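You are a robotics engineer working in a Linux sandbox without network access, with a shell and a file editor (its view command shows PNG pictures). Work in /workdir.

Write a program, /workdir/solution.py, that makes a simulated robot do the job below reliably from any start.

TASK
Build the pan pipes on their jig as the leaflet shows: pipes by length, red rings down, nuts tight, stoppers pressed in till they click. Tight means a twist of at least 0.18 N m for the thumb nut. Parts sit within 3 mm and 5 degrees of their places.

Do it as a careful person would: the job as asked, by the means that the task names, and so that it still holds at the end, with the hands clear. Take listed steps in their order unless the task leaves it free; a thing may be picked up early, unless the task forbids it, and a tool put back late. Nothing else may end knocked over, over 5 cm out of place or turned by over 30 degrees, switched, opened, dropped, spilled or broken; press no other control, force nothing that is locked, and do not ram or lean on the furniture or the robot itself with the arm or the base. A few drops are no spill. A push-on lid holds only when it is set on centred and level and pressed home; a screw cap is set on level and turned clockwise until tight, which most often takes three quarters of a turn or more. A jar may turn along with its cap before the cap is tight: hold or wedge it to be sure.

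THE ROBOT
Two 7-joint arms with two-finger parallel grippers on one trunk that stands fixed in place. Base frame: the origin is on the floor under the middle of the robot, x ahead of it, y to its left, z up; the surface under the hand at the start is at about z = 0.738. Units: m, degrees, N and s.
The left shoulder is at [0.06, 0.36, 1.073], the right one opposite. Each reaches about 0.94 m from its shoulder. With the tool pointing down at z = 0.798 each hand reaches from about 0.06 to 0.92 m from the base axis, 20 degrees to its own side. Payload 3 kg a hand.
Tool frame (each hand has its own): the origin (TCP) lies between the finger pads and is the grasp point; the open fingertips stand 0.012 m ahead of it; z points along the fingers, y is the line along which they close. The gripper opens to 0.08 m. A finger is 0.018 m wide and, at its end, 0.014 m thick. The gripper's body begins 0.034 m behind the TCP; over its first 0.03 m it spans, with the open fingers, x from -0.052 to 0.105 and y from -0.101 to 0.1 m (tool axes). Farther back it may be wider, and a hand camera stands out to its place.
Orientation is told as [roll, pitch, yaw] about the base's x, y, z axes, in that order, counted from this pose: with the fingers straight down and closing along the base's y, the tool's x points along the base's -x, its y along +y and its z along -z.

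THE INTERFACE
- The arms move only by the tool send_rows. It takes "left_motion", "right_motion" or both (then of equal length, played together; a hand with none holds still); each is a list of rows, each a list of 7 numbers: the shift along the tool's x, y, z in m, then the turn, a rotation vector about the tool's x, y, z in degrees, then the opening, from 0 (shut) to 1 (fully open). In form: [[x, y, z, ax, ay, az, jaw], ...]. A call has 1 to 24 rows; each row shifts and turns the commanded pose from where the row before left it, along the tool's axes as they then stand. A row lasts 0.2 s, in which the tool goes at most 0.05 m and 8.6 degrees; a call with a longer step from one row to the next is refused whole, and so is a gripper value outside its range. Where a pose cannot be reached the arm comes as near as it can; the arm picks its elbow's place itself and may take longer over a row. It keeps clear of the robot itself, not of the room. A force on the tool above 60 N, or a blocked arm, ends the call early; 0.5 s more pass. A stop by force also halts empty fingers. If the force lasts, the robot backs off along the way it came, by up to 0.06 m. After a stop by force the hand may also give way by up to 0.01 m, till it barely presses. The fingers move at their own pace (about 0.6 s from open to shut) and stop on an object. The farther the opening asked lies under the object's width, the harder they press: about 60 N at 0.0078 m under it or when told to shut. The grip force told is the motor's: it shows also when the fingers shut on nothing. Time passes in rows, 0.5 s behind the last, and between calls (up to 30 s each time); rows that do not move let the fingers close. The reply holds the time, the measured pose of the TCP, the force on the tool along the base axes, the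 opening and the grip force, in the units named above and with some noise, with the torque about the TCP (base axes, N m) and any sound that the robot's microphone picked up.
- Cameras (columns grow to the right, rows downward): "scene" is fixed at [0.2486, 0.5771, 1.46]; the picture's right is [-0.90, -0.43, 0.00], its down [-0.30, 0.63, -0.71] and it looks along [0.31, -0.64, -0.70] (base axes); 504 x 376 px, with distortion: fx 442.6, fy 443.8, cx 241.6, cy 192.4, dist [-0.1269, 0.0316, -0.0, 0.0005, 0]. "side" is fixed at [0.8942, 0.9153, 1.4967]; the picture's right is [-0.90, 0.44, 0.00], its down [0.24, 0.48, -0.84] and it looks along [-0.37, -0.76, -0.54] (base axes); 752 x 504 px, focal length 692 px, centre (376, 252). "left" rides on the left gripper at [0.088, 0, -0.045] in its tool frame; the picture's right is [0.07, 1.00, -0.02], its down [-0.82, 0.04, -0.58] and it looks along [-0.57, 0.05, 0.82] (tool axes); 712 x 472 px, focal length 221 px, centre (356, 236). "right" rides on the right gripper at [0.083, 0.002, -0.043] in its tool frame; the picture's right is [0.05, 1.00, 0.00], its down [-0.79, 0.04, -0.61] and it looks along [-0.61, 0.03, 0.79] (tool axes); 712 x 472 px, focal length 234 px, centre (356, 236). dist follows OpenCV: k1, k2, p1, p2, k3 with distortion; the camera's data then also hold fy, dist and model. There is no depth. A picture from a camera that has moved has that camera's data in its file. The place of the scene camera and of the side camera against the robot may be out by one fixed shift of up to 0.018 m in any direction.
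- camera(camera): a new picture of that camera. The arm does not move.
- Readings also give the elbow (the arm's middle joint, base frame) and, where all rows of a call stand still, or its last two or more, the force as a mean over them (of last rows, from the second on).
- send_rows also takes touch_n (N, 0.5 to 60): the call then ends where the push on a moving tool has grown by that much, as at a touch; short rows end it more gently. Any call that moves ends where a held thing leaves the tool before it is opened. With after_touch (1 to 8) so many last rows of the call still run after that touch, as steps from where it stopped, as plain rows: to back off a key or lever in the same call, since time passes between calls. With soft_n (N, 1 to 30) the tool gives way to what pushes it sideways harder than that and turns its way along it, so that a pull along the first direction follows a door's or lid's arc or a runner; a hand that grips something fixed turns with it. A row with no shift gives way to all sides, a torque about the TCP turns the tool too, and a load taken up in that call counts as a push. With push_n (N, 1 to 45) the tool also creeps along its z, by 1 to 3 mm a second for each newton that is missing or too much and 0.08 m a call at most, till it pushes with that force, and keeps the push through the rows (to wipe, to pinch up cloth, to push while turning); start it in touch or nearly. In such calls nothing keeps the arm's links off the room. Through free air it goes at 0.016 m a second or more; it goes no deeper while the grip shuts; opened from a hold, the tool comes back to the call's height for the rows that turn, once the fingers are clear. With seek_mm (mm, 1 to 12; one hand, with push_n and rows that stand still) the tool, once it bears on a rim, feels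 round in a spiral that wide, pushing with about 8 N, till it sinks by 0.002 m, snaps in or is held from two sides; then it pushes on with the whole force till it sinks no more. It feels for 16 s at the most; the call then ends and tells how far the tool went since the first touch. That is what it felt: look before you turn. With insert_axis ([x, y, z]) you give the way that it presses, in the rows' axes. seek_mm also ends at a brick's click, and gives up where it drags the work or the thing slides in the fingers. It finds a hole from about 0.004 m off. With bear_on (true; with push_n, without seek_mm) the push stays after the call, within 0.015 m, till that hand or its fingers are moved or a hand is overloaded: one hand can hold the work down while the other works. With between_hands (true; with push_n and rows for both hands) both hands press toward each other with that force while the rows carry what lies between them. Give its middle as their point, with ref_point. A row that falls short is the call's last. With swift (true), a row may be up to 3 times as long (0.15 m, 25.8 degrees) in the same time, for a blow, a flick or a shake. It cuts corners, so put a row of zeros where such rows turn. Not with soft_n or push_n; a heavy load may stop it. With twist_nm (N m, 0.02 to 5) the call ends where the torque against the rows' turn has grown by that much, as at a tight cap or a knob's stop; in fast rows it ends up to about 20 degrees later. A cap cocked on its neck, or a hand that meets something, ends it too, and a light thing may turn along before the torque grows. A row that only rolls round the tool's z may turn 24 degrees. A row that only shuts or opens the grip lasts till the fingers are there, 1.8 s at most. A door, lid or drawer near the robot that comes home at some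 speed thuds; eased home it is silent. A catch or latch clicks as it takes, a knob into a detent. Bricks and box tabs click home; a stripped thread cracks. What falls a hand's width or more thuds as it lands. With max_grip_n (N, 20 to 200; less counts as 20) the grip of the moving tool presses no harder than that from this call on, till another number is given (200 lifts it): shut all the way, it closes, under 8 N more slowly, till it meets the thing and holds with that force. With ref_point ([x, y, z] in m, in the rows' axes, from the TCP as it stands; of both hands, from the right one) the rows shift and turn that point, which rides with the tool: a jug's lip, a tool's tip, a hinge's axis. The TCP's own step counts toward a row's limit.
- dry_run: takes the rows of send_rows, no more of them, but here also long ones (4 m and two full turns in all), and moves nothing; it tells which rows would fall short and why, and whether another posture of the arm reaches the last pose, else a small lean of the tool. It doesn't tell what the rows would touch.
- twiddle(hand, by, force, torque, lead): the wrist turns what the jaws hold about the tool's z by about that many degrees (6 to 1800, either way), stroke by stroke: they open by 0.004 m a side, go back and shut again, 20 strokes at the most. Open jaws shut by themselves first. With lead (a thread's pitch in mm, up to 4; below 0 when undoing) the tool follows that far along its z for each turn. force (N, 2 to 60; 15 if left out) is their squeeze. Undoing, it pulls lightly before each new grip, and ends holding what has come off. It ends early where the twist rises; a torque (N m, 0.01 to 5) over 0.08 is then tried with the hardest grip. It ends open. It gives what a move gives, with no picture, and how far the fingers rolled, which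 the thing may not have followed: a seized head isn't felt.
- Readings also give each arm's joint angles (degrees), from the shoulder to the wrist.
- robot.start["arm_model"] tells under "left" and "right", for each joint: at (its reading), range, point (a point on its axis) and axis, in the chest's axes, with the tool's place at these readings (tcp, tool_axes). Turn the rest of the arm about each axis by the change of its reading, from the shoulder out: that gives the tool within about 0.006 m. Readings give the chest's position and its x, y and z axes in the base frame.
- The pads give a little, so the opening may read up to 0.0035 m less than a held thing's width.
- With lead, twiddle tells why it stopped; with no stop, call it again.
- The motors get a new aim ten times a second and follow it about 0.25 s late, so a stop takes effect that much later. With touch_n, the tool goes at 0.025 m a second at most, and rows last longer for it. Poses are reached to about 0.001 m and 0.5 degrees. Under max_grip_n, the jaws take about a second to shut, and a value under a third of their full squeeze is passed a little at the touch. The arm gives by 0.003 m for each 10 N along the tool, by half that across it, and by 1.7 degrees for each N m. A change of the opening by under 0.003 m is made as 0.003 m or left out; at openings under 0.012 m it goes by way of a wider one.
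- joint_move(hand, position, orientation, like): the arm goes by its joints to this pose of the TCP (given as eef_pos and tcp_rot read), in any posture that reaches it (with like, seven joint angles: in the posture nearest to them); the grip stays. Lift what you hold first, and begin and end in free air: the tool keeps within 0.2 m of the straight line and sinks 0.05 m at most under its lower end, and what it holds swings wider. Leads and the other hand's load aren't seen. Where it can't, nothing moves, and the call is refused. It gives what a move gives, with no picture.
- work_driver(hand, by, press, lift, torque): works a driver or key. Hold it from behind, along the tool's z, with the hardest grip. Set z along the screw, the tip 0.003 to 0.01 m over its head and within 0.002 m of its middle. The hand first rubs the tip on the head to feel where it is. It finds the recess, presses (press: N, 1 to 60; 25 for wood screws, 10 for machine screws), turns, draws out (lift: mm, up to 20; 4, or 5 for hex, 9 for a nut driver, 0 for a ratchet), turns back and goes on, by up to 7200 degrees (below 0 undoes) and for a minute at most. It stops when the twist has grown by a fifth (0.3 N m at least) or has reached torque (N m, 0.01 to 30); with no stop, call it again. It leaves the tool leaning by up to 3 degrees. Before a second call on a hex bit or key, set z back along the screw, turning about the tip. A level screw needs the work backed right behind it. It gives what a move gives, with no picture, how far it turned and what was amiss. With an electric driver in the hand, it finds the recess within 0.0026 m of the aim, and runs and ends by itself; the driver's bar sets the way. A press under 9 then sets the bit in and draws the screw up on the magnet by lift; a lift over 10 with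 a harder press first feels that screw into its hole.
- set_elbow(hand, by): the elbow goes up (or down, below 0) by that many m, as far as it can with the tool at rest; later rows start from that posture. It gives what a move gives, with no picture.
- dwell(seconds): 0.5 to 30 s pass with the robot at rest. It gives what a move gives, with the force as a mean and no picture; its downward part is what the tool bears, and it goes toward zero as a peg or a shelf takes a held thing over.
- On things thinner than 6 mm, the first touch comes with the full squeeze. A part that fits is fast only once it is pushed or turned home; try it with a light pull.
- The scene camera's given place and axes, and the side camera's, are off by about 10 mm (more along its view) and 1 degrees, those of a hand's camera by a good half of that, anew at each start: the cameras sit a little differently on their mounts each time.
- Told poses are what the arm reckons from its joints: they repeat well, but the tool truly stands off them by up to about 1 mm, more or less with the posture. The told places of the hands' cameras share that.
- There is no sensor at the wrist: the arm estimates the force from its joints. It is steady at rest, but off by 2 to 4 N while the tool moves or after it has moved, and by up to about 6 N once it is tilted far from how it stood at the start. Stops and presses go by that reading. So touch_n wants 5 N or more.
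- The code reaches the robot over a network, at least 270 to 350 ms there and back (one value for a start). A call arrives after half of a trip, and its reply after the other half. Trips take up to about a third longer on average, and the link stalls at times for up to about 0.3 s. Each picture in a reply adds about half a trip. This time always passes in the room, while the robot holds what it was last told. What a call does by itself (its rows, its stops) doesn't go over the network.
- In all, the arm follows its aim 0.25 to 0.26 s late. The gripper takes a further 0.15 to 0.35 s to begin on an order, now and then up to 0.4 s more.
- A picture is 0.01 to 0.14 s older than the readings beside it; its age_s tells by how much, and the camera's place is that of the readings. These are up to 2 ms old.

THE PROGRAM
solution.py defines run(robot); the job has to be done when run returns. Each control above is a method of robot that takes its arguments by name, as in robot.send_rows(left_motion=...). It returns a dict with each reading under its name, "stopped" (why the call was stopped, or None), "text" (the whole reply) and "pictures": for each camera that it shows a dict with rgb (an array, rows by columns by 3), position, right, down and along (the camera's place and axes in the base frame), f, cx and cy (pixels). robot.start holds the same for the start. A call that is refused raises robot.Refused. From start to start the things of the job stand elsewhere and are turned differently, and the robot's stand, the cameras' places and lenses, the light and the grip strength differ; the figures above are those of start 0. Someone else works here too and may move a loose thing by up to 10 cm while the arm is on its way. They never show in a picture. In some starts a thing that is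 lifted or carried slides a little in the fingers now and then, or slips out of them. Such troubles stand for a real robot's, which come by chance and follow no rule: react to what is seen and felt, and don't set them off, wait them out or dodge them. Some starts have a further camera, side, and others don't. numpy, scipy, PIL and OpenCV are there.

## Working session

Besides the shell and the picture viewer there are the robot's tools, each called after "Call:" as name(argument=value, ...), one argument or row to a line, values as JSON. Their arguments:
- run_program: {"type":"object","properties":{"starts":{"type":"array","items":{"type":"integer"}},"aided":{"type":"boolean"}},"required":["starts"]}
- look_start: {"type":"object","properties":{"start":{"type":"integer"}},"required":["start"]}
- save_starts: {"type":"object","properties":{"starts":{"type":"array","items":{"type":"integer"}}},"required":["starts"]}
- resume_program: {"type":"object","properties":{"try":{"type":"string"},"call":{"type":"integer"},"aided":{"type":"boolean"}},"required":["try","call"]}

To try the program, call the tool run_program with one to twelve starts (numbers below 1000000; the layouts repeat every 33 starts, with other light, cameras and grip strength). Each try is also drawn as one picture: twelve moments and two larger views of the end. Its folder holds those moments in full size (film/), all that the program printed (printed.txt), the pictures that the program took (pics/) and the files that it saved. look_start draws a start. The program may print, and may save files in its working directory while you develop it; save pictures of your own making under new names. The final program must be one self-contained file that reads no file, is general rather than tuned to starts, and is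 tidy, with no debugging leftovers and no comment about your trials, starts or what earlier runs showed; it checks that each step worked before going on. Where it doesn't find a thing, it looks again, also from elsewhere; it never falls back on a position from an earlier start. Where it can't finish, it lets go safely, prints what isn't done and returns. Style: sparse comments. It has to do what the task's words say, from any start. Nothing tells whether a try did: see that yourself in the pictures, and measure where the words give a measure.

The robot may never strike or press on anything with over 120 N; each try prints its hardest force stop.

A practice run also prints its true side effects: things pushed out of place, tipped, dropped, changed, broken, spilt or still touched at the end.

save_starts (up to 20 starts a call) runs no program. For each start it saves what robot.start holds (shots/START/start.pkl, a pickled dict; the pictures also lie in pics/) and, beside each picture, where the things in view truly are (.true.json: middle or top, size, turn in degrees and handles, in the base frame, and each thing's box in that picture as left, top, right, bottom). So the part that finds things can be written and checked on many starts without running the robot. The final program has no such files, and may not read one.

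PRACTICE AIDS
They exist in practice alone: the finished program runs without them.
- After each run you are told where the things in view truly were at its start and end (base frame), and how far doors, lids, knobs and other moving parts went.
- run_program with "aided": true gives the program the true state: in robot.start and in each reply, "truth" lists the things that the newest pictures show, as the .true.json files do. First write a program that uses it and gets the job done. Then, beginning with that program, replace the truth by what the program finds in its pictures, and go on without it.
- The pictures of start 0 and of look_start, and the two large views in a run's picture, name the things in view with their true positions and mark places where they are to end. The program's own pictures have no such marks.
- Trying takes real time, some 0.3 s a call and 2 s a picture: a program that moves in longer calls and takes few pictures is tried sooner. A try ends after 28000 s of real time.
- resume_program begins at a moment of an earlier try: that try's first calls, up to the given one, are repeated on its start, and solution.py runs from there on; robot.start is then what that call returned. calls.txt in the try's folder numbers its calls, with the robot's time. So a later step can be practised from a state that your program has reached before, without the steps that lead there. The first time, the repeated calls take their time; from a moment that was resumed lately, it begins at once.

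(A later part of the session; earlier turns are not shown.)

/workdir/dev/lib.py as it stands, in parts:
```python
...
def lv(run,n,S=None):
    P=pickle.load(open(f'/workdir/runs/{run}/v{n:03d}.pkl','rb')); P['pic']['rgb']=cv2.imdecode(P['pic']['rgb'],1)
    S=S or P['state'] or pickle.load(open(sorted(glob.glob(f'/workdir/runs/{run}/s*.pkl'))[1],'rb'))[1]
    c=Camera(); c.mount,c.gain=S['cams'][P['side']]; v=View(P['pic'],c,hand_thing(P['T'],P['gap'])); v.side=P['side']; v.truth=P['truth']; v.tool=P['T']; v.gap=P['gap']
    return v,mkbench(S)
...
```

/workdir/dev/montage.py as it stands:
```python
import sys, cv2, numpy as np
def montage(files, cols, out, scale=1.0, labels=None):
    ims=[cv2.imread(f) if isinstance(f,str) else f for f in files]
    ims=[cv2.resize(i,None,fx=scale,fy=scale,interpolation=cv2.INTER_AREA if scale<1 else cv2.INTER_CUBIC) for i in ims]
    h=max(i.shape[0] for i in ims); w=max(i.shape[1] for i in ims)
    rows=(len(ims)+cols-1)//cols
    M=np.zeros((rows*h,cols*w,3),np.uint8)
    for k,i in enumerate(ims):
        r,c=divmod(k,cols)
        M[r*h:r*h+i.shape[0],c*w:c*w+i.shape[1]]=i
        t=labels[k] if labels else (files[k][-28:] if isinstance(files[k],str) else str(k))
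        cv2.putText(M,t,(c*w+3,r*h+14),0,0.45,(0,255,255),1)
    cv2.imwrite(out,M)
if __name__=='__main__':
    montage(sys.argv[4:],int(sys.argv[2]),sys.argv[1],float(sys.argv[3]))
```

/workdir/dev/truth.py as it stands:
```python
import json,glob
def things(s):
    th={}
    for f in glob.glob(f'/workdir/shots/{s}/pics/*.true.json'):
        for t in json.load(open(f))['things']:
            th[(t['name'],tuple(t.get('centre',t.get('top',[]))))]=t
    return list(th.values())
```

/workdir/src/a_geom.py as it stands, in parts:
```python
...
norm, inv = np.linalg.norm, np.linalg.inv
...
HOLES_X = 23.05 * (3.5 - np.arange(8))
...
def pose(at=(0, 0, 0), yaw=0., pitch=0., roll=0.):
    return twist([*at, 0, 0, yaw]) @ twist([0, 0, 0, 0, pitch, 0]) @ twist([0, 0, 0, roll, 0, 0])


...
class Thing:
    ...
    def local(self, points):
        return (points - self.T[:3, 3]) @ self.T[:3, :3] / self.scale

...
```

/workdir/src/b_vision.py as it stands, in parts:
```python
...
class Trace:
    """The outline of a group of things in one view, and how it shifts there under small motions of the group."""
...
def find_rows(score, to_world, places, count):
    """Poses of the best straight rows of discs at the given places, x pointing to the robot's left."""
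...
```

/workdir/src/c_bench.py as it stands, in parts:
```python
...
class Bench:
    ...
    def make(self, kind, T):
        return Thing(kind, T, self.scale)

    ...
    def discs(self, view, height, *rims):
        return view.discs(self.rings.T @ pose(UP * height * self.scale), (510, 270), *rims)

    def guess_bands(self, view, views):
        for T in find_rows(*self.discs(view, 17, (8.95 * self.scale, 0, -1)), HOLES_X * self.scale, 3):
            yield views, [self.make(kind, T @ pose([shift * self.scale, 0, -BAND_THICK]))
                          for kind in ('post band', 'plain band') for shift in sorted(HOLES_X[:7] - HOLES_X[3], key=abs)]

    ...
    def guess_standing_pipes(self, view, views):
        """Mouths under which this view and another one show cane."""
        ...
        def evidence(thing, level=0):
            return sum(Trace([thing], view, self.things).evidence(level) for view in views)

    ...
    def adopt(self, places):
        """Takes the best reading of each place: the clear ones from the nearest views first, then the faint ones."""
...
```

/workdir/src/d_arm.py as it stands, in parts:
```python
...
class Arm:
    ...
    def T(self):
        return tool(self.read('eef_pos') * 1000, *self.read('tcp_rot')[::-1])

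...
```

```bash
cd /workdir/dev && export OMP_NUM_THREADS=1 && cat > t10.py <<'E'
from lib import *
from truth import things as TT
U=[lv('010_start0',n) for n in (1,4,6,7,8,9,12,14,15,16)]; B=U[0][1]; U=[u[0] for u in U]
b=[t for t in B.loose if t.kind=='plain band'][0]; B.loose=[t for t in B.loose if 'band' not in t.kind]
for v in U:
    print([B.rings.local(T[:3,3]).round().tolist() for T in find_rows(*B.discs(v,17,(8.95*B.scale,0,-1)),HOLES_X*B.scale,3)], [ '%.0f(%.2f)'%(Trace([t],v,B.things).evidence(),Trace([t],v,B.things).share) for k in('plain band','post band') for x in(-46.1,-23.05,0) for t in [B.make(k,b.T@pose([x*B.scale,0,0]))]])
U=[lv('010_start1',n) for n in (1,4,6,7,8,9,12,14,15,16)]; B=U[0][1]; U=[u[0] for u in U]; B.loose=[]
br=B.best_reading
def dbg(r,vs):
    o=br(r,vs); print([U.index(v) for v in vs],[(t.kind[-1],'%.0f'%sum(Trace([t],v,B.things).evidence() for v in vs)) for t in r],o[1].kind,'%.2f'%o[0],B.rings.local(o[1].middle).round(),'err',min(round(norm(o[1].middle-np.array(x['centre'])*1000)) for x in TT(1))); return o
B.best_reading=dbg
B.adopt(p for v in U for p in B.guess_standing_pipes(v,U))
E
python3 t10.py
```

```text
[[-153.0, 83.0, 17.0], [169.0, 76.0, 17.0], [7.0, -57.0, 17.0]] ['111(0.99)', '172(1.00)', '116(1.00)', '105(0.93)', '145(0.98)', '106(1.00)']
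[[122.0, 77.0, 17.0], [-67.0, -57.0, 17.0], [-59.0, 85.0, 17.0]] ['67(0.45)', '105(0.55)', '81(0.64)', '60(0.46)', '87(0.54)', '73(0.62)']
[[170.0, 75.0, 17.0], [-152.0, 83.0, 17.0], [5.0, 72.0, 17.0]] ['90(0.99)', '133(1.00)', '92(1.00)', '80(0.99)', '110(1.00)', '80(1.00)']
[[-151.0, 83.0, 17.0], [101.0, 76.0, 17.0], [-136.0, 62.0, 17.0]] ['90(0.99)', '134(1.00)', '85(0.96)', '79(0.99)', '112(1.00)', '72(0.97)']
[[170.0, 75.0, 17.0], [-152.0, 83.0, 17.0], [-309.0, 153.0, 17.0]] ['76(0.99)', '116(1.00)', '78(1.00)', '74(0.99)', '98(1.00)', '70(1.00)']
[[-153.0, 83.0, 17.0], [169.0, 75.0, 17.0], [331.0, -116.0, 17.0]] ['89(0.99)', '145(1.00)', '101(1.00)', '79(0.96)', '124(1.00)', '95(1.00)']
[[-154.0, 82.0, 17.0], [168.0, 74.0, 17.0], [70.0, -58.0, 17.0]] ['45(0.95)', '88(1.00)', '57(1.00)', '39(0.87)', '75(0.93)', '51(0.97)']
[[-153.0, 83.0, 17.0], [168.0, 75.0, 17.0], [313.0, -8.0, 17.0]] ['78(0.99)', '128(1.00)', '88(1.00)', '70(0.91)', '106(0.97)', '77(1.00)']
[[167.0, 75.0, 17.0], [-132.0, 83.0, 17.0], [-117.0, 63.0, 17.0]] ['46(0.67)', '67(0.76)', '55(0.86)', '40(0.64)', '56(0.71)', '47(0.79)']
[[-154.0, 82.0, 17.0], [167.0, 75.0, 17.0], [-117.0, 63.0, 17.0]] ['62(0.85)', '89(0.89)', '64(0.92)', '59(0.78)', '88(0.82)', '61(0.83)']
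[5, 6, 1] [('4', '-47'), ('5', '-36'), ('6', '-28'), ('7', '-22'), ('8', '-20')] pipe 8 0.41 [72. 75. 40.] err 92
[5, 6, 1] [('5', '-42'), ('6', '-31'), ('7', '-21'), ('8', '-11')] pipe 8 0.52 [56. 76. 40.] err 83
[1, 6, 5] [('4', '-47'), ('5', '-37'), ('6', '-35'), ('7', '-33'), ('8', '-36')] pipe 7 0.12 [ 30. -67.  66.] err 73
[1, 6, 5] [('4', '-43'), ('5', '-36'), ('6', '-35'), ('7', '-33'), ('8', '-38')] pipe 7 0.12 [ 20. -67.  66.] err 76
[5, 6, 1] [('6', '-31'), ('7', '-22'), ('8', '-11')] pipe 8 0.52 [56. 76. 40.] err 83
[6, 5, 1] [('6', '-27'), ('7', '-22'), ('8', '-20')] pipe 8 0.41 [72. 75. 40.] err 92
[1, 6, 5] [('5', '-36'), ('6', '-35'), ('7', '-33'), ('8', '-40')] pipe 7 0.10 [ 26. -69.  66.] err 75
[5, 6, 1] [('6', '-34'), ('7', '-15'), ('8', '-20')] pipe 7 0.49 [94. 72. 45.] err 76
[6, 0, 1] [('4', '-45'), ('5', '-34'), ('6', '-20'), ('7', '-21'), ('8', '-13')] pipe 8 0.50 [72. 75. 40.] err 92
[6, 0, 1] [('4', '-35'), ('5', '-34'), ('6', '-20'), ('7', '-21')] pipe 6 0.41 [64. 74. 51.] err 93
[6, 5, 1] [('5', '-35'), ('6', '-24'), ('7', '-21'), ('8', '-8')] pipe 8 0.55 [167.  71.  40.] err 22
[6, 5, 1] [('6', '-36'), ('7', '-11'), ('8', '-28')] pipe 7 0.54 [110.  71.  45.] err 66
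[6, 1, 0] [('5', '-34'), ('6', '-20'), ('7', '-21'), ('8', '-13')] pipe 8 0.50 [72. 75. 40.] err 92
[6, 5, 1] [('6', '-30'), ('7', '-21'), ('8', '-18')] pipe 8 0.46 [132.  72.  40.] err 54
[0, 1, 6] [('5', '-33'), ('6', '-25'), ('7', '-26'), ('8', '-25')] pipe 6 0.38 [80. 74. 51.] err 90
[6, 0, 1] [('5', '-38'), ('6', '-24'), ('7', '-26'), ('8', '-25')] pipe 6 0.39 [95. 73. 51.] err 78
[5, 6, 1] [('6', '-30'), ('7', '-21'), ('8', '-17')] pipe 8 0.46 [152.  71.  40.] err 35
[1, 0, 6] [('6', '-20'), ('7', '-21'), ('8', '-13')] pipe 8 0.50 [72. 75. 40.] err 92
[1, 0, 5] [('6', '-18'), ('7', '-19'), ('8', '-23')] pipe 6 0.43 [64. 74. 51.] err 93
[5, 0, 1] [('5', '-32'), ('6', '-28'), ('7', '-17'), ('8', '-18')] pipe 7 0.47 [136.  73.  45.] err 50
[6, 0, 1] [('6', '-25'), ('7', '-26'), ('8', '-25')] pipe 6 0.38 [80. 74. 51.] err 90
[6, 5, 1] [('6', '-24'), ('7', '-21'), ('8', '-8')] pipe 8 0.55 [167.  71.  40.] err 22
[6, 0, 1] [('6', '-24'), ('7', '-26'), ('8', '-25')] pipe 6 0.39 [95. 73. 51.] err 78
[7, 9, 8] [('1', '-22'), ('2', '23'), ('3', '93')] pipe 3 1.78 [244. -53.  81.] err 1
[7, 8] [('1', '-11')] pipe 1 0.45 [257. -51. 101.] err 25
[8, 9, 7] [('1', '-20')] pipe 1 0.38 [236. -47. 101.] err 22
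[7, 9, 8] [('1', '-22')] pipe 1 0.36 [258. -50. 101.] err 26
[6, 7] [('5', '21'), ('6', '-13')] pipe 5 1.34 [241. -52.  61.] err 20
[8] [('5', '9'), ('6', '-6')] pipe 5 1.40 [244. -54.  61.] err 20
[7] [('4', '10'), ('5', '-5'), ('6', '-5')] pipe 4 1.88 [250. -60.  67.] err 16
[8] [('5', '9'), ('6', '-6'), ('7', '-6')] pipe 5 1.46 [244. -54.  61.] err 20
[5, 9] [('4', '-12'), ('5', '-11'), ('6', '-11'), ('7', '-11'), ('8', '-7')] pipe 8 0.51 [188.  73.  40.] err 14
[9, 0, 5] [('4', '-33'), ('5', '-22'), ('6', '-16'), ('7', '-12'), ('8', '-17')] pipe 7 0.51 [169.  72.  45.] err 22
[7, 8, 9] [('4', '-29'), ('5', '-18'), ('6', '13'), ('7', '28'), ('8', '46')] pipe 8 1.45 [295. -61.  40.] err 2
[4, 2] [('3', '-16'), ('4', '-6'), ('5', '16'), ('6', '47')] pipe 6 1.64 [-240.  -78.   51.] err 0
[8, 9, 7] [('4', '-24'), ('5', '-18')] pipe 5 0.39 [290. -49.  61.] err 24
[5, 9, 7] [('4', '-19'), ('5', '-16'), ('6', '-23'), ('7', '-22'), ('8', '-21')] pipe 5 0.41 [230.  66.  61.] err 57
[1, 9, 5] [('4', '-20'), ('5', '-16'), ('6', '-20'), ('7', '-29'), ('8', '-14')] pipe 8 0.49 [152.  72.  40.] err 35
[0, 2] [('3', '1'), ('4', '7')] pipe 4 0.81 [-233.  -65.   67.] err 22
[1, 9, 5] [('5', '-15'), ('6', '-17'), ('7', '-17'), ('8', '-16')] pipe 5 0.43 [198.  67.  61.] err 34
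[6, 5] [('5', '28'), ('6', '-10'), ('7', '-16')] pipe 5 1.53 [239. -51.  61.] err 20
[2, 3, 4] [('1', '75'), ('2', '7')] pipe 1 1.66 [-301.  -84.  101.] err 1
[7, 9, 0] [('4', '-42'), ('5', '-19'), ('6', '-17'), ('7', '-20'), ('8', '-22')] pipe 6 0.42 [210.  70.  51.] err 34
[0, 4] [('4', '-6'), ('5', '-2'), ('6', '-10'), ('7', '-6'), ('8', '-8')] pipe 5 0.59 [-215.   72.   61.] err 74
[9, 7, 5] [('5', '-24'), ('6', '-22'), ('7', '-22'), ('8', '-23')] pipe 7 0.35 [227.  70.  45.] err 47
[9, 0, 5] [('5', '-22'), ('6', '-16'), ('7', '-12'), ('8', '-17')] pipe 7 0.51 [169.  72.  45.] err 22
[7, 8, 9] [('5', '-17')] pipe 5 0.39 [282. -56.  61.] err 24
[9, 7, 0] [('5', '-20'), ('6', '-17'), ('7', '-20'), ('8', '-22')] pipe 6 0.42 [210.  70.  51.] err 34
[1, 7, 0] [('5', '-25'), ('6', '-24'), ('7', '-19'), ('8', '-20')] pipe 7 0.36 [244.  76.  45.] err 62
[1, 9, 5] [('4', '-24'), ('5', '-19'), ('6', '-27'), ('7', '-26'), ('8', '-13')] pipe 8 0.50 [132.  72.  40.] err 54
[8, 9, 7] [('5', '-18')] pipe 5 0.38 [290. -49.  61.] err 24
[5, 9, 7] [('5', '-16'), ('6', '-22'), ('7', '-22'), ('8', '-21')] pipe 5 0.41 [230.  66.  61.] err 57
[9, 8, 7] [('2', '-28'), ('3', '-9'), ('4', '83')] pipe 4 1.65 [ 338. -125.   67.] err 2
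[7, 8, 9] [('3', '-27'), ('4', '25'), ('5', '76'), ('6', '43')] pipe 5 1.57 [ 260. -149.   61.] err 1
[9, 5, 0] [('5', '-23'), ('6', '-13'), ('7', '-12'), ('8', '-23')] pipe 7 0.52 [153.  73.  45.] err 35
[4] [('1', '4'), ('2', '2')] pipe 1 0.82 [-308.  -94.  101.] err 11
[2, 3] [('4', '-17'), ('5', '-2'), ('6', '-9'), ('7', '-7'), ('8', '3')] pipe 8 0.71 [-219.   75.   40.] err 64
[1, 7, 0] [('5', '-26'), ('6', '-16'), ('7', '-15'), ('8', '-23')] pipe 7 0.46 [169.  72.  45.] err 22
[1, 9, 0] [('4', '-35'), ('5', '-18'), ('6', '-9'), ('7', '-5'), ('8', '-18')] pipe 7 0.57 [186.  71.  45.] err 17
[1, 9, 0] [('5', '-18'), ('6', '-9'), ('7', '-5'), ('8', '-18')] pipe 7 0.57 [186.  71.  45.] err 17
[1, 9, 5] [('5', '-19'), ('6', '-26'), ('7', '-26'), ('8', '-13')] pipe 8 0.50 [132.  72.  40.] err 54
[3, 4, 2] [('4', '-16')] pipe 4 0.43 [-233.  -65.   67.] err 23
[1, 9, 5] [('6', '-19'), ('7', '-17'), ('8', '-14')] pipe 8 0.44 [200.  69.  40.] err 23
[2, 0] [('5', '-4'), ('7', '15'), ('8', '-11')] pipe 7 1.77 [-241.  -79.   45.] err 6
[0, 3, 2] [('4', '-6')] pipe 4 0.56 [-233.  -65.   67.] err 22
[1, 9, 5] [('6', '-19'), ('7', '-21'), ('8', '-9')] pipe 8 0.54 [167.  71.  40.] err 22
[1, 9, 0] [('6', '-9'), ('7', '-5'), ('8', '-18')] pipe 7 0.57 [186.  71.  45.] err 17
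[9, 5, 0] [('4', '-37'), ('5', '-34'), ('6', '-37'), ('7', '-34')] pipe 5 0.28 [118.  77.  61.] err 71
[0, 2, 3] [('5', '-7'), ('6', '-17'), ('7', '-19'), ('8', '-11')] pipe 5 0.55 [-230.   66.   61.] err 77
[1, 9, 5] [('4', '-31'), ('5', '-45'), ('6', '-36'), ('7', '-9'), ('8', '-17')] pipe 7 0.55 [94. 72. 45.] err 76
[1, 7, 5] [('6', '-29'), ('7', '-26'), ('8', '-13')] pipe 8 0.50 [167.  71.  40.] err 22
[1, 9, 5] [('6', '-21'), ('7', '-12'), ('8', '-17')] pipe 7 0.49 [174.  68.  45.] err 21
[7, 9, 8] [('6', '-22'), ('7', '-20'), ('8', '-18')] pipe 8 0.34 [273.  56.  40.] err 63
[5, 2, 0] [('6', '-19'), ('7', '-23'), ('8', '-27')] pipe 6 0.38 [-199.   73.   51.] err 57
[4, 2] [('4', '-6')] pipe 4 0.54 [-241.  -66.   67.] err 21
[1, 9, 0] [('6', '-9'), ('7', '-12'), ('8', '-21')] pipe 6 0.54 [158.  70.  51.] err 33
[1, 9, 5] [('6', '-20'), ('7', '-23'), ('8', '-14')] pipe 8 0.49 [152.  72.  40.] err 35
[7, 5, 1] [('6', '-27'), ('7', '-20'), ('8', '-16')] pipe 8 0.46 [152.  72.  40.] err 35
[4, 3, 0] [('4', '-28'), ('5', '-21'), ('7', '-8'), ('8', '-16')] pipe 7 0.44 [-252.  -86.   45.] err 16
[2, 3] [('5', '-3'), ('6', '-9'), ('7', '-8'), ('8', '3')] pipe 8 0.72 [-200.   77.   40.] err 49
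[1, 9, 0] [('5', '-28'), ('6', '-14'), ('7', '-10'), ('8', '-20')] pipe 7 0.54 [153.  72.  45.] err 35
[7, 0, 1] [('6', '-21'), ('7', '-15'), ('8', '-24')] pipe 7 0.48 [136.  73.  45.] err 50
[0, 3] [('5', '-4'), ('6', '-6'), ('7', '-8'), ('8', '-9')] pipe 5 0.55 [-246.   64.   61.] err 68
[3] [('1', '6'), ('2', '31')] pipe 2 1.68 [-334. -132.   90.] err 1
[7, 5, 1] [('6', '-27'), ('7', '-18'), ('8', '-15')] pipe 8 0.47 [132.  72.  40.] err 54
[1, 9, 5] [('5', '-32'), ('6', '-25'), ('7', '-18'), ('8', '-14')] pipe 8 0.49 [152.  72.  40.] err 35
[2, 3] [('4', '-6')] pipe 4 0.52 [-247.  -68.   67.] err 21
[2, 3] [('4', '-6')] pipe 4 0.52 [-247.  -68.   67.] err 21
[9, 0, 1] [('6', '-14'), ('7', '-10'), ('8', '-20')] pipe 7 0.54 [153.  72.  45.] err 35
[0, 2] [('5', '-7'), ('6', '-7'), ('7', '-9'), ('8', '-11')] pipe 5 0.51 [-74.   5.  61.] err 90
[5, 0, 3] [('6', '-12'), ('7', '-15'), ('8', '-15')] pipe 6 0.42 [-241.   68.   51.] err 64
[9, 0, 1] [('6', '-14'), ('7', '-6'), ('8', '-23')] pipe 7 0.58 [136.  73.  45.] err 50
[5, 2, 3] [('5', '-11'), ('6', '-21'), ('7', '-23'), ('8', '-14')] pipe 5 0.48 [-198.   68.   61.] err 66
[5, 0, 1] [('5', '-36'), ('6', '-19'), ('7', '-13'), ('8', '-23')] pipe 7 0.52 [94. 72. 45.] err 76
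[7, 0, 1] [('6', '-21'), ('7', '-21'), ('8', '-25')] pipe 6 0.42 [111.  72.  51.] err 69
[7, 8] [('6', '15'), ('7', '-10'), ('8', '-13')] pipe 6 1.61 [ 260. -149.   51.] err 10
[7, 8] [('6', '23'), ('7', '-9')] pipe 6 1.68 [ 260. -149.   51.] err 10
[9, 0, 1] [('5', '-30'), ('6', '-17'), ('7', '-6'), ('8', '-21')] pipe 7 0.58 [136.  73.  45.] err 50
[5, 0, 3] [('6', '-11'), ('7', '-20'), ('8', '-21')] pipe 6 0.47 [-224.   71.   51.] err 74
[1, 0, 7] [('5', '-30'), ('6', '-17'), ('7', '-31'), ('8', '-14')] pipe 8 0.49 [120.  73.  40.] err 59
[4] [('4', '9')] pipe 4 0.96 [-241.  -66.   67.] err 21
[8] [('6', '0'), ('7', '3'), ('8', '-9')] pipe 7 1.17 [ 259. -150.   45.] err 16
[9, 8] [('6', '16'), ('7', '2')] pipe 6 1.72 [ 260. -150.   51.] err 10
[9, 7] [('7', '26'), ('8', '2')] pipe 7 1.77 [ 260. -150.   45.] err 16
[9, 7] [('7', '26')] pipe 7 1.77 [ 260. -150.   45.] err 16
[7] [('6', '11'), ('7', '11'), ('8', '-9')] pipe 6 2.05 [ 346. -132.   51.] err 20
[8] [('5', '8'), ('6', '7'), ('7', '2'), ('8', '0')] pipe 5 1.63 [ 340. -129.   61.] err 8
[9, 8] [('6', '-20'), ('7', '-20')] pipe 6 0.08 [ 357. -130.   51.] err 27
[7, 8] [('5', '27'), ('6', '-1'), ('7', '-7')] pipe 5 1.84 [ 338. -126.   61.] err 6
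[7] [('6', '11'), ('7', '10')] pipe 6 2.04 [ 348. -134.   51.] err 22
[1, 5, 7] [('5', '-27'), ('6', '-21'), ('7', '-15'), ('8', '-22')] pipe 7 0.48 [77. 73. 45.] err 89
[2, 3] [('5', '-3'), ('6', '-7'), ('7', '-7'), ('8', '2')] pipe 8 0.68 [-163.   82.   40.] err 34
[7, 5, 1] [('6', '-28'), ('7', '-8'), ('8', '-23')] pipe 7 0.56 [94. 72. 45.] err 76
[9, 8, 5] [('6', '-22'), ('7', '-17'), ('8', '-20')] pipe 7 0.43 [228.  71.  45.] err 48
[5, 3, 0] [('6', '-22'), ('7', '-23'), ('8', '-28')] pipe 6 0.35 [-207.   73.   51.] err 61
[9, 0, 1] [('5', '-27'), ('6', '-20'), ('7', '-16'), ('8', '-22')] pipe 7 0.47 [119.  74.  45.] err 63
[9, 8, 0] [('6', '-16'), ('7', '-15'), ('8', '-19')] pipe 7 0.46 [228.  71.  45.] err 47
[2, 3] [('5', '-3'), ('6', '-10'), ('7', '-6'), ('8', '3')] pipe 8 0.71 [-144.   84.   40.] err 40
[2, 5, 0] [('6', '-23'), ('7', '-21'), ('8', '-24')] pipe 7 0.38 [-62.   6.  45.] err 72
[7, 8] [('6', '23'), ('7', '-9'), ('8', '-8')] pipe 6 1.63 [ 260. -149.   51.] err 10
[1, 5, 7] [('6', '-21'), ('7', '-15'), ('8', '-22')] pipe 7 0.48 [77. 73. 45.] err 89
[9] [('7', '10'), ('8', '11')] pipe 8 2.05 [ 259. -169.   40.] err 29
[9] [('6', '10'), ('7', '10'), ('8', '10')] pipe 7 1.99 [ 261. -168.   45.] err 25
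```

```bash
cd /workdir; wc -l src/*; cat src/a_geom.py src/b_vision.py
```

```text
  208 src/a_geom.py
  235 src/b_vision.py
  191 src/c_bench.py
  151 src/d_arm.py
  221 src/e_plan.py
  360 src/f_job.py
   93 src/z_debug.py
 1459 total
"""Builds the pan pipes on their jig, guided by the two hand cameras. Lengths in mm, angles in degrees."""
import itertools
from collections import namedtuple
from functools import cached_property, lru_cache, partial

import cv2
import numpy as np
from scipy.optimize import least_squares
from scipy.spatial.transform import Rotation

norm, inv = np.linalg.norm, np.linalg.inv
UP = np.array([0., 0., 1.])
WOOD, GREEN, RED, DULL = range(4)

# Nominal sizes; the kit's scale is measured.
BAND_THICK, POST_X, POST_TOP, COLLAR_TOP = 11.7, 130.7, 55.5, 33.7
JIG_TOP, POCKET_FLOOR, POCKET_TOP = 20.7, 32., 38.9
NUT_HEIGHT, SHANK, STOPPER_HEIGHT = 12.4, 9.9, 22.3
HOLES_X = 23.05 * (3.5 - np.arange(8))
RINGS_X = 48. * (3.5 - np.arange(8))
PIPES = {f'pipe {i + 1}': 202.1 * k for i, k in enumerate((1, 8 / 9, 4 / 5, 2 / 3, 3 / 5, 1 / 2, 4 / 9, 2 / 5))}
KIT = {'post band': 1, 'plain band': 1, 'nut': 2, **dict.fromkeys(PIPES, 1), 'stopper': 8}


def box(x, y, z, colour=WOOD):
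    return [*((a + b) / 2 for a, b in (x, y, z)), *(abs(a - b) / 2 for a, b in (x, y, z)), False, colour, 0]


def rod(x, y, radius, z, colour=WOOD, flare=0.):
    return [x, y, sum(z) / 2, radius, radius, (z[1] - z[0]) / 2, True, colour, flare]


def make_shapes():
    """Solids (centre, half sizes, round, colour, flare at the foot) and hole mouths (x, y, z, radius) of each kind of thing."""
    band = [box((-144.8, 144.8), (-14.3, 14.3), (0, BAND_THICK), DULL)]
    holes = [(x, 0, BAND_THICK, 8.95) for x in HOLES_X]
    jig, posts, pegs = [box((-158.7, 158.7), (-38, 38), (6, JIG_TOP))], [], []
    for s in (1, -1):
        jig += [box((113.2 * s, 157 * s), (-26.7, 26.7), (JIG_TOP, POCKET_FLOOR)),
                box((145.3 * s, 157 * s), (-26.7, 26.7), (POCKET_FLOOR, POCKET_TOP))]
        jig += [box((113.2 * s, 145.3 * s), (15 * t, 26.7 * t), (POCKET_FLOOR, POCKET_TOP)) for t in (1, -1)]
        posts += [rod(POST_X * s, 0, 5.75, (BAND_THICK, COLLAR_TOP)), rod(POST_X * s, 0, 2.8, (COLLAR_TOP, POST_TOP))]
        pegs += [rod(x * s, y, 4.5, (0, 26)) for x, y in ((237, -78), (237, -154), (314, -66), (314, -138))]
        pegs += [box((x * s - 5, x * s + 5), (55, 95), (0, 7.6)) for x in (60, 270)]
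    shapes = {
        'rings': ([rod(x, 0, 12.5, (0, 10.2)) for x in RINGS_X], [(x, 0, 10.2, 6.2) for x in RINGS_X]),
        'pegs': (pegs, []),
        'jig': (jig, []),
        'post band': (band + posts, holes),
        'plain band': (band, holes + [(x, 0, BAND_THICK, 3.15) for x in (POST_X, -POST_X)]),
        'nut': ([rod(0, 0, 11.9, (3.7, NUT_HEIGHT))], [(0, 0, NUT_HEIGHT, 2.5)]),
        'stopper': ([rod(0, 0, 5.85, (.6, SHANK)), rod(0, 0, 7.6, (SHANK, 21.4), GREEN, .6)], []),
    }
    for name, length in PIPES.items():
        shapes[name] = [rod(0, 0, 8.2, (2, 8.7), RED), rod(0, 0, 8.2, (8.7, length))], [(0, 0, length, 6.1)]
    return {kind: (np.array(solids, float), holes) for kind, (solids, holes) in shapes.items()}


SHAPES = make_shapes()


def twist(step):
    T = np.eye(4)
    T[:3, :3], T[:3, 3] = cv2.Rodrigues(np.radians(step[3:6]))[0], step[:3]
    return T


def pose(at=(0, 0, 0), yaw=0., pitch=0., roll=0.):
    return twist([*at, 0, 0, yaw]) @ twist([0, 0, 0, 0, pitch, 0]) @ twist([0, 0, 0, roll, 0, 0])


def apply(T, points):
    return np.asarray(points, float) @ T[:3, :3].T + T[:3, 3]


def apart(a, b, shift, turn):
    step = inv(a) @ b
    return norm(step[:3, 3]) > shift or np.trace(step) < 2 + 2 * np.cos(np.radians(turn))


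def unit(v):
    return v / (norm(v, axis=-1, keepdims=True) + 1e-12)


def heading(v):
    return np.degrees(np.arctan2(v[1], v[0]))


def wrap(angle):
    return (angle + 180) % 360 - 180


def around(radians):
    return np.stack([np.cos(radians), np.sin(radians), np.zeros_like(radians)], -1)


def spaced(n):
    return (np.arange(n) + .5) / n * 2 - 1


@lru_cache
def surface_points(kind):
    points = []
    for *values, round_, _, _ in SHAPES[kind][0]:
        centre, half = np.reshape(values, (2, 3))
        x, y, z = (np.linspace(-h, h, int(h / 3) + 2) for h in half)
        if round_:
            rim = np.vstack([around(spaced(14) * np.pi) * half[0], np.zeros(3)])
            points += [centre + rim + h * UP for h in z]
        else:
            points.append(centre + list(itertools.product(x, y, z[-1:])))
    return np.vstack(points)


class Thing:
    """A rigid body of boxes and upright cylinders. Its z points up once it is built in, from its lowest face."""

    def __init__(self, kind, T, scale=1., shape=None):
        self.kind, self.T, self.scale = kind, T, scale
        self.solids, self.holes = shape or SHAPES[kind]
        self.height = (self.solids[:, 2] + self.solids[:, 5]).max()
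        self.radius = norm(np.abs(self.solids[:, :3] - UP * self.height / 2) + self.solids[:, 3:6], axis=1).max() * scale

    def world(self, points):
        return apply(self.T, np.multiply(points, self.scale))

    def local(self, points):
        return (points - self.T[:3, 3]) @ self.T[:3, :3] / self.scale

    @property
    def middle(self):
        return self.world([0, 0, self.height / 2])

    def cloud(self, swell=1.):
        return self.world(surface_points(self.kind) * [swell, swell, 1])

    def extents(self, carrier):
        """The lower and upper corners of boxes round the solids, with the thing riding on the carrier pose."""
        T = carrier @ self.T
        centres, halves = apply(T, self.solids[:, :3] * self.scale), self.solids[:, 3:6] @ np.abs(T[:3, :3].T) * self.scale
        return centres - halves, centres + halves

    def distance(self, points):
        offset = np.abs(self.local(points)[:, None] - self.solids[:, :3])
        radial = norm(offset[..., :2], axis=2) - self.solids[:, 3]
        offset -= self.solids[:, 3:6]
        round_ = self.solids[:, 6] > 0
        offset[:, round_, 0], offset[:, round_, 1] = radial[:, round_], -np.inf
        return (norm(np.maximum(offset, 0), axis=2) + np.minimum(offset.max(2), 0)).min(1) * self.scale

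    def hides(self, eye, points, margin):
        eye = self.local(eye)
        rays = (self.local(points) - eye)[:, None] + 1e-9
        centre, half = self.solids[:, :3] - eye, self.solids[:, 3:6] + margin
        near, far = (centre - half * np.sign(rays)) / rays, (centre + half * np.sign(rays)) / rays
        a, b = (rays[..., :2] ** 2).sum(2), (rays[..., :2] * centre[:, :2]).sum(2)
        root = np.sqrt(np.maximum(b * b - a * ((centre[:, :2] ** 2).sum(1) - half[:, 0] ** 2), 0))
        round_ = self.solids[:, 6] > 0
        near[:, round_, :2], far[:, round_, :2] = ((b - root) / a)[:, round_, None], ((b + root) / a)[:, round_, None]
        near = near.max(2)
        return ((near < far.min(2)) & (near > 0) & (near < 1)).any(1)

    def outline(self, eye):
        """Points on the edges seen from eye, with the step along the edge, the outward way and the inner colour."""
        e, parts = self.local(eye), []

        def line(middle, half, outward, colour):
            n = int(np.clip(norm(half) / 1.2, 2, 16))
            parts.append(np.hstack([middle + spaced(n)[:, None] * half,
                                    np.tile([*half * 2 / n, *outward, colour], (n, 1))]))

        def arc(centre, radius, middle, span, sign, colour):
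            n = int(np.clip(radius * span * 2, 6, 28) if sign < 0 else np.clip(radius * span / 2, 5, 16))
            out = around(middle + spaced(n) * span)
            parts.append(np.hstack([centre + out * radius, np.cross(UP, out) * radius * span * 2 / n, out * sign,
                                    np.full((n, 1), colour)]))

        for *values, round_, colour, flare in self.solids:
            centre, half = np.reshape(values, (2, 3))
            to, axes = e - centre, np.diag(half)
            if round_:
                facing, span = np.arctan2(to[1], to[0]), np.arccos(min(half[0] / norm(to[:2]), .999))
                for s in (1, -1):
                    out = around(facing + s * span)
                    line(centre + out * (half[0] + flare / 2), axes[2] - out * flare / 2, out, colour)
                    rim = (facing + np.pi, np.pi - span) if to[2] * s > half[2] else (facing, span)
                    arc(centre + s * axes[2], half[0] + flare * (s < 0), *rim, 1, colour)
            else:
                for (i, j, k), s in itertools.product(itertools.permutations(range(3)), (1, -1)):
                    if abs(to[i]) > half[i] and not (to[j] * s > half[j] and j > i):
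                        line(centre + np.sign(to[i]) * axes[i] + s * axes[j], axes[k], unit(s * axes[j]), colour)
        for *centre, radius in self.holes:
            if e[2] > centre[2]:
                arc(centre + .12 * UP, radius, 0, np.pi, -1, DULL if 'band' in self.kind else WOOD)
        rows, R = np.vstack(parts), self.T[:3, :3]
        points, along, outward = self.world(rows[:, :3]), rows[:, 3:6] @ R.T, rows[:, 6:9] @ R.T
        keep = (self.distance(points + .4 * outward) > .1) & ~self.hides(eye, points, -.15)
        return points[keep], along[keep], outward[keep], rows[keep, 9].astype(int)


def hand_thing(T, gap):
    solids = [box((-21, 21), (-102, 102), (-112, -34)), box((-53, -21), (-18, 18), (-112, -47)),
              box((70, 118), (-26, 26), (-90, -44)), box((21, 95), (-22, 22), (-130, -72)),
              rod(0, 0, 48, (-290, -112))]
    for s in (1, -1):
        for half, inner, outer, z in ((9, 0, 14.5, (-8, 12.3)), (10, 4, 21, (-20, -8)), (11, 9, 27, (-34, -20))):
            solids.append(box((-half, half), (s * (gap / 2 + inner), s * (gap / 2 + outer)), z))
    return Thing('hand', T, shape=(np.array(solids, float), []))
def sample(image, uv):
    uv = np.asarray(uv, 'f4')
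    values = cv2.remap(image, uv.reshape(-1, uv.shape[-2], 2), None, cv2.INTER_CUBIC)
    return values.reshape(uv.shape[:-1] + image.shape[2:])


def blur(image, sigma):
    return cv2.GaussianBlur(image, (0, 0), sigma)


def slopes(image):
    return cv2.Scharr(image, cv2.CV_32F, 1, 0) / 32, cv2.Scharr(image, cv2.CV_32F, 0, 1) / 32


def ramp(values, low, high):
    return np.clip((values - low) / (high - low), 0, 1)


class Camera:
    """What is learnt about a hand camera: how it truly sits, and its colour cast."""

    def __init__(self):
        self.mount, self.gain = np.eye(4), np.ones(3)


class View:
    def __init__(self, picture, camera, hand):
        self.rgb, self.f, self.camera, self.carried = np.asarray(picture['rgb']), picture['f'], camera, [hand]
        self.centre = np.array([picture['cx'], picture['cy']]) - .5
        self.told = pose(np.multiply(picture['position'], 1000))
        u, _, vt = np.linalg.svd(np.transpose([picture[axis] for axis in ('right', 'down', 'along')]))
        self.told[:3, :3] = u @ vt

    @property
    def T(self):
        return self.told @ self.camera.mount

    @property
    def eye(self):
        return self.T[:3, 3]

    def project(self, points):
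        seen = apply(inv(self.T), points)
        return self.centre + self.f * seen[..., :2] / np.maximum(seen[..., 2:], 1)

    def ray(self, uv):
        xy = (uv - self.centre) / self.f
        return unit(np.concatenate([xy, np.ones_like(xy[..., :1])], -1) @ self.T[:3, :3].T)

    def on_level(self, uv, z):
        ray = self.ray(uv)
        return self.eye + ray * (z - self.eye[2]) / np.minimum(ray[..., 2:], -1e-3)

    def in_line(self, thing, others):
        eye = self.eye
        across = np.eye(3) - np.outer(*[unit(thing.middle - eye)] * 2)
        return [other for other in others if norm(across @ (other.middle - eye)) < thing.radius + other.radius]

    def shows(self, points, scene=()):
        uv = self.project(points)
        seen = ((uv > 4) & (uv < np.array(self.rgb.shape[1::-1]) - 5)).all(1)
        for thing in (*self.carried, *scene):
            seen[seen] = ~thing.hides(self.eye, points[seen], .8 if thing in self.carried else -.15)
        return seen

    @cached_property
    def features(self):
        r, g, b = cv2.split(np.log(blur(self.rgb.astype('f4'), .5) * self.camera.gain.astype('f4') + 20))
        return cv2.merge([(r + g + b) / 3, r - b, 1.5 * (g - r)])

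    @cached_property
    def levels(self):
        """Pyramid of edge direction (as a doubled angle) and of how wood-coloured, green and red each pixel is."""
        gx, gy = slopes(self.features)
        xx, yy, xy = (gx * gx).sum(2), (gy * gy).sum(2), (gx * gy).sum(2)
        strength = cv2.dilate(xx + yy, np.ones((3, 3))) + 3 * np.median(xx + yy) + 1e-4
        _, warm, green = cv2.split(blur(self.features, .6))
        leafy = ramp(np.minimum(green, green + 1.5 * warm), .06, .16)
        colours = [ramp(warm, .04, .14) * ramp(-green, -.05, .03), leafy, ramp(-green, .3, .5), 1 - leafy]
        levels = [(cv2.merge([(xx - yy) / strength, 2 * xy / strength]), cv2.merge(colours))]
        for _ in range(4):
            levels.append(tuple(cv2.pyrDown(image) for image in levels[-1]))
        return levels

    def discs(self, frame, half, *rims):
        """Map, 1.5 mm a cell in the frame's plane, of how well each rim (radius, feature, sign) fits there."""
        to_plane = np.array([[1.5, 0, -half[0]], [0, 1.5, -half[1]], [0, 0, 0], [0, 0, 1]])
        lens = np.array([[self.f, 0, self.centre[0], 0], [0, self.f, self.centre[1], 0], [0, 0, 1, 0]])
        flat = cv2.warpPerspective(self.features, lens @ inv(self.T) @ frame @ to_plane,
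                                   (int(half[0] / .75), int(half[1] / .75)),
                                   flags=cv2.INTER_CUBIC | cv2.WARP_INVERSE_MAP)
        score = 0
        for radius, feature, sign in rims:
            gx, gy = slopes(flat[..., feature])
            size = sign * (np.hypot(gx, gy) + .015)
            y, x = np.mgrid[-12:13, -12:13] * 1.5 + 1e-6
            ring = np.exp(-(np.hypot(x, y) - radius) ** 2 / 1.2)
            ring /= -ring.sum() * np.hypot(x, y) * len(rims)
            score = score + cv2.filter2D(gx / size, -1, ring * x) + cv2.filter2D(gy / size, -1, ring * y)
        return score, (frame @ to_plane)[:3]


class Trace:
    """The outline of a group of things in one view, and how it shifts there under small motions of the group."""

    def __init__(self, group, view, scene, frame=np.eye(4)):
        self.view, parts, self.total = view, [], 1e-9
        for thing in group:
            points, along, outward, colour = thing.outline(view.eye)
            uv = view.project(points)
            step = view.project(points + along / 10) - uv
            weight = np.minimum(norm(step, axis=1) * 5, 1)
            normal = unit(step[:, ::-1] * [1, -1])
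            normal *= np.sign(((view.project(points + outward / 10) - uv) * normal).sum(1))[:, None]
            seen = view.shows(points, view.in_line(thing, {*group, *scene} - {thing}))
            parts.append([a[seen] for a in (points, uv, normal, weight, colour)])
            self.total += weight.sum()
        points, self.uv, self.normal, self.weight, self.colour = map(np.concatenate, zip(*parts))
        arm, axes = points - frame[:3, 3], frame[:3, :3].T
        motions = [*axes, *(np.cross(axis, arm) * np.pi / 180 for axis in axes), arm / 100]
        self.shifts = np.array([view.project(points + m / 10) - self.uv for m in motions], 'f4') * 10
        self.share = self.weight.sum() / self.total

    def match(self, steps=np.zeros((1, 7)), level=0):
        """For each step, the summed weight of outline points that lie on an edge with the right colour inside."""
        if not len(self.uv):
            return np.zeros(len(steps))
        edges, colours = self.view.levels[level]
        uv = (self.uv.astype('f4') + np.tensordot(steps.astype('f4'), self.shifts, 1)) / 2 ** level
        (nx, ny), normal = self.normal.T, self.normal.astype('f4')
        edge = sample(edges, uv)
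        edge = edge[..., 0] * (nx * nx - ny * ny) + edge[..., 1] * 2 * nx * ny
        inner = sample(colours, (uv if level else uv.mean(0, keepdims=True)) - normal * (1 if level else 1.5))
        inner = inner[:, np.arange(len(nx)), self.colour]
        return (np.maximum(edge, 0) * (.15 + .85 * inner)) @ self.weight

    def score(self, level=0):
        return self.match(level=level)[0] / (self.weight.sum() + 2)

    def evidence(self, level=0):
        return self.match(level=level)[0] - .25 * self.weight.sum()


def fit(group, views, spread, scene=(), frame=None, rounds=2):
    """Moves the group onto the edges in the views; spread gives the doubt in x, y, z, their turns and size (%)."""
    random, spread = np.random.default_rng(0), np.array([*spread, 0][:7], float)
    frame = pose(group[0].middle, heading(group[0].T[:3, 0])) if frame is None else frame
    free, done = spread > 0, np.zeros(7)
    for turn in range(rounds):
        traces = [Trace(group, view, scene, frame) for view in views]
        shifts = np.concatenate([trace.shifts for trace in traces], 1).reshape(7, -1)[free]
        if not shifts.size:
            return 0.
        pixels = shifts @ shifts.T * 2 / shifts.shape[1]
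        mean, cov = np.zeros(free.sum()), np.diag(spread[free] ** 2)
        if turn:
            cov = inv(inv(cov) + pixels / 1.5 ** 2)
        for _ in range(16):
            width = np.sqrt(np.trace(cov @ pixels))
            if width < .12:
                break
            steps = np.zeros((60 * free.sum(), 7))
            steps[:, free] = random.multivariate_normal(mean, cov, len(steps))
            level = int(np.clip(np.log2(width / .9), 0, 4))
            scores = sum(trace.match(steps, level) for trace in traces)
            scores *= np.exp(-.004 * (((steps + done)[:, free] / spread[free]) ** 2).sum(1))
            best = steps[np.argsort(-scores)[:len(steps) // 8]][:, free]
            cov = .25 * cov + .75 * (np.atleast_2d(np.cov(best.T)) + .2 * np.outer(*[best.mean(0) - mean] * 2))
            mean = best.mean(0)
        step = np.zeros(7)
        step[free] = mean
        motion, done = frame @ twist(step) @ inv(frame), done + step
        frame = motion @ frame
        for thing in group:
            thing.T, thing.scale = motion @ thing.T, thing.scale * (1 + step[6] / 100)
    return sum(trace.match(step[None])[0] for trace in traces) / (sum(t.weight.sum() for t in traces) + 2)


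def peaks(image, threshold, count):
    rows, columns = np.nonzero((image == cv2.dilate(image, np.ones((7, 7)))) & (image > threshold))
    return np.c_[columns, rows][np.argsort(-image[rows, columns])[:count]].astype(float)


def find_discs(score, to_world, threshold, count):
    return [to_world @ [*peak, 1] for peak in peaks(score, threshold, count)]


def find_rows(score, to_world, places, count):
    """Poses of the best straight rows of discs at the given places, x pointing to the robot's left."""
    wide, found = cv2.dilate(score, np.ones((3, 3))) + score / 4, []
    ways = around(np.radians(np.arange(0, 360, .75)))[:, None, :2]
    for first, stretch in itertools.product(peaks(score, .4, 40), (.94, .96, .98, 1, 1.02, 1.04, 1.06)):
        cells = first + ways * ((places[0] - places) * stretch / 1.5)[:, None]
        totals = sample(wide, cells).mean(1)
        ends = np.c_[cells[totals.argmax(), [0, -1]], [1, 1]] @ to_world.T
        found.append((totals.max(), ends.mean(0), heading(ends[0] - ends[1]) % 180))
    rows = []
    for total, middle, yaw in sorted(found, key=lambda row: -row[0]):
        if total > .45 and len(rows) < count and all(norm(apply(inv(T), middle) / [10, 1, 1]) > 15 for T in rows):
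            rows.append(pose(middle, yaw))
    return rows


def crossing(first, second):
    """The point nearest to two lines, each given by two points, and how far they pass each other."""
    (a, u), (b, v) = ((start, unit(end - start)) for start, end in (first, second))
    s, t = np.linalg.lstsq(np.c_[u, -v], b - a, rcond=None)[0]
    return (a + s * u + b + t * v) / 2, norm(a + s * u - b - t * v)


def find_blobs(view, colour, z, radius, count):
    pixels = radius * view.f / (view.eye[2] - z)
    return peaks(blur(view.levels[0][1][..., colour], .55 * pixels), .25, count)


def calibrate(sightings, rings):
    """Finds the camera's mount and the row of rings that explain where the views saw the rings' centres."""
    camera, centres = sightings[0][0].camera, np.array(rings.holes)[:, :3]

    def misses(q):
        camera.mount, rings.T, rings.scale = twist(q), pose(q[6:9], q[9]), q[10] / 100
        return np.concatenate([(view.project(rings.world(centres)) - uv)[seen].ravel() for view, uv, seen in sightings])

    start = np.r_[np.zeros(6), rings.T[:3, 3], heading(rings.T[:3, 0]), 100]
    doubt = np.array([8, 8, 8, .7, .7, .7, 30, 30, 10, 5, 3]) * 5
    best = least_squares(lambda q: np.r_[misses(q), (q - start) / doubt], start, loss='soft_l1', f_scale=.4).x
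    return np.sqrt(np.mean(misses(best) ** 2))


def sight_rings(view, rings, doubt):
    seen = Thing('rings', rings.T, rings.scale)
    fit([seen], [view], (doubt, doubt, doubt / 2, 0, 0, 1))
    score = fit([seen], [view], (1, 1, 2, 0, .7, .4))
    centres = seen.world(np.array(seen.holes)[:, :3])
    return (view, view.project(centres), view.shows(centres)) if score > .4 else None
```

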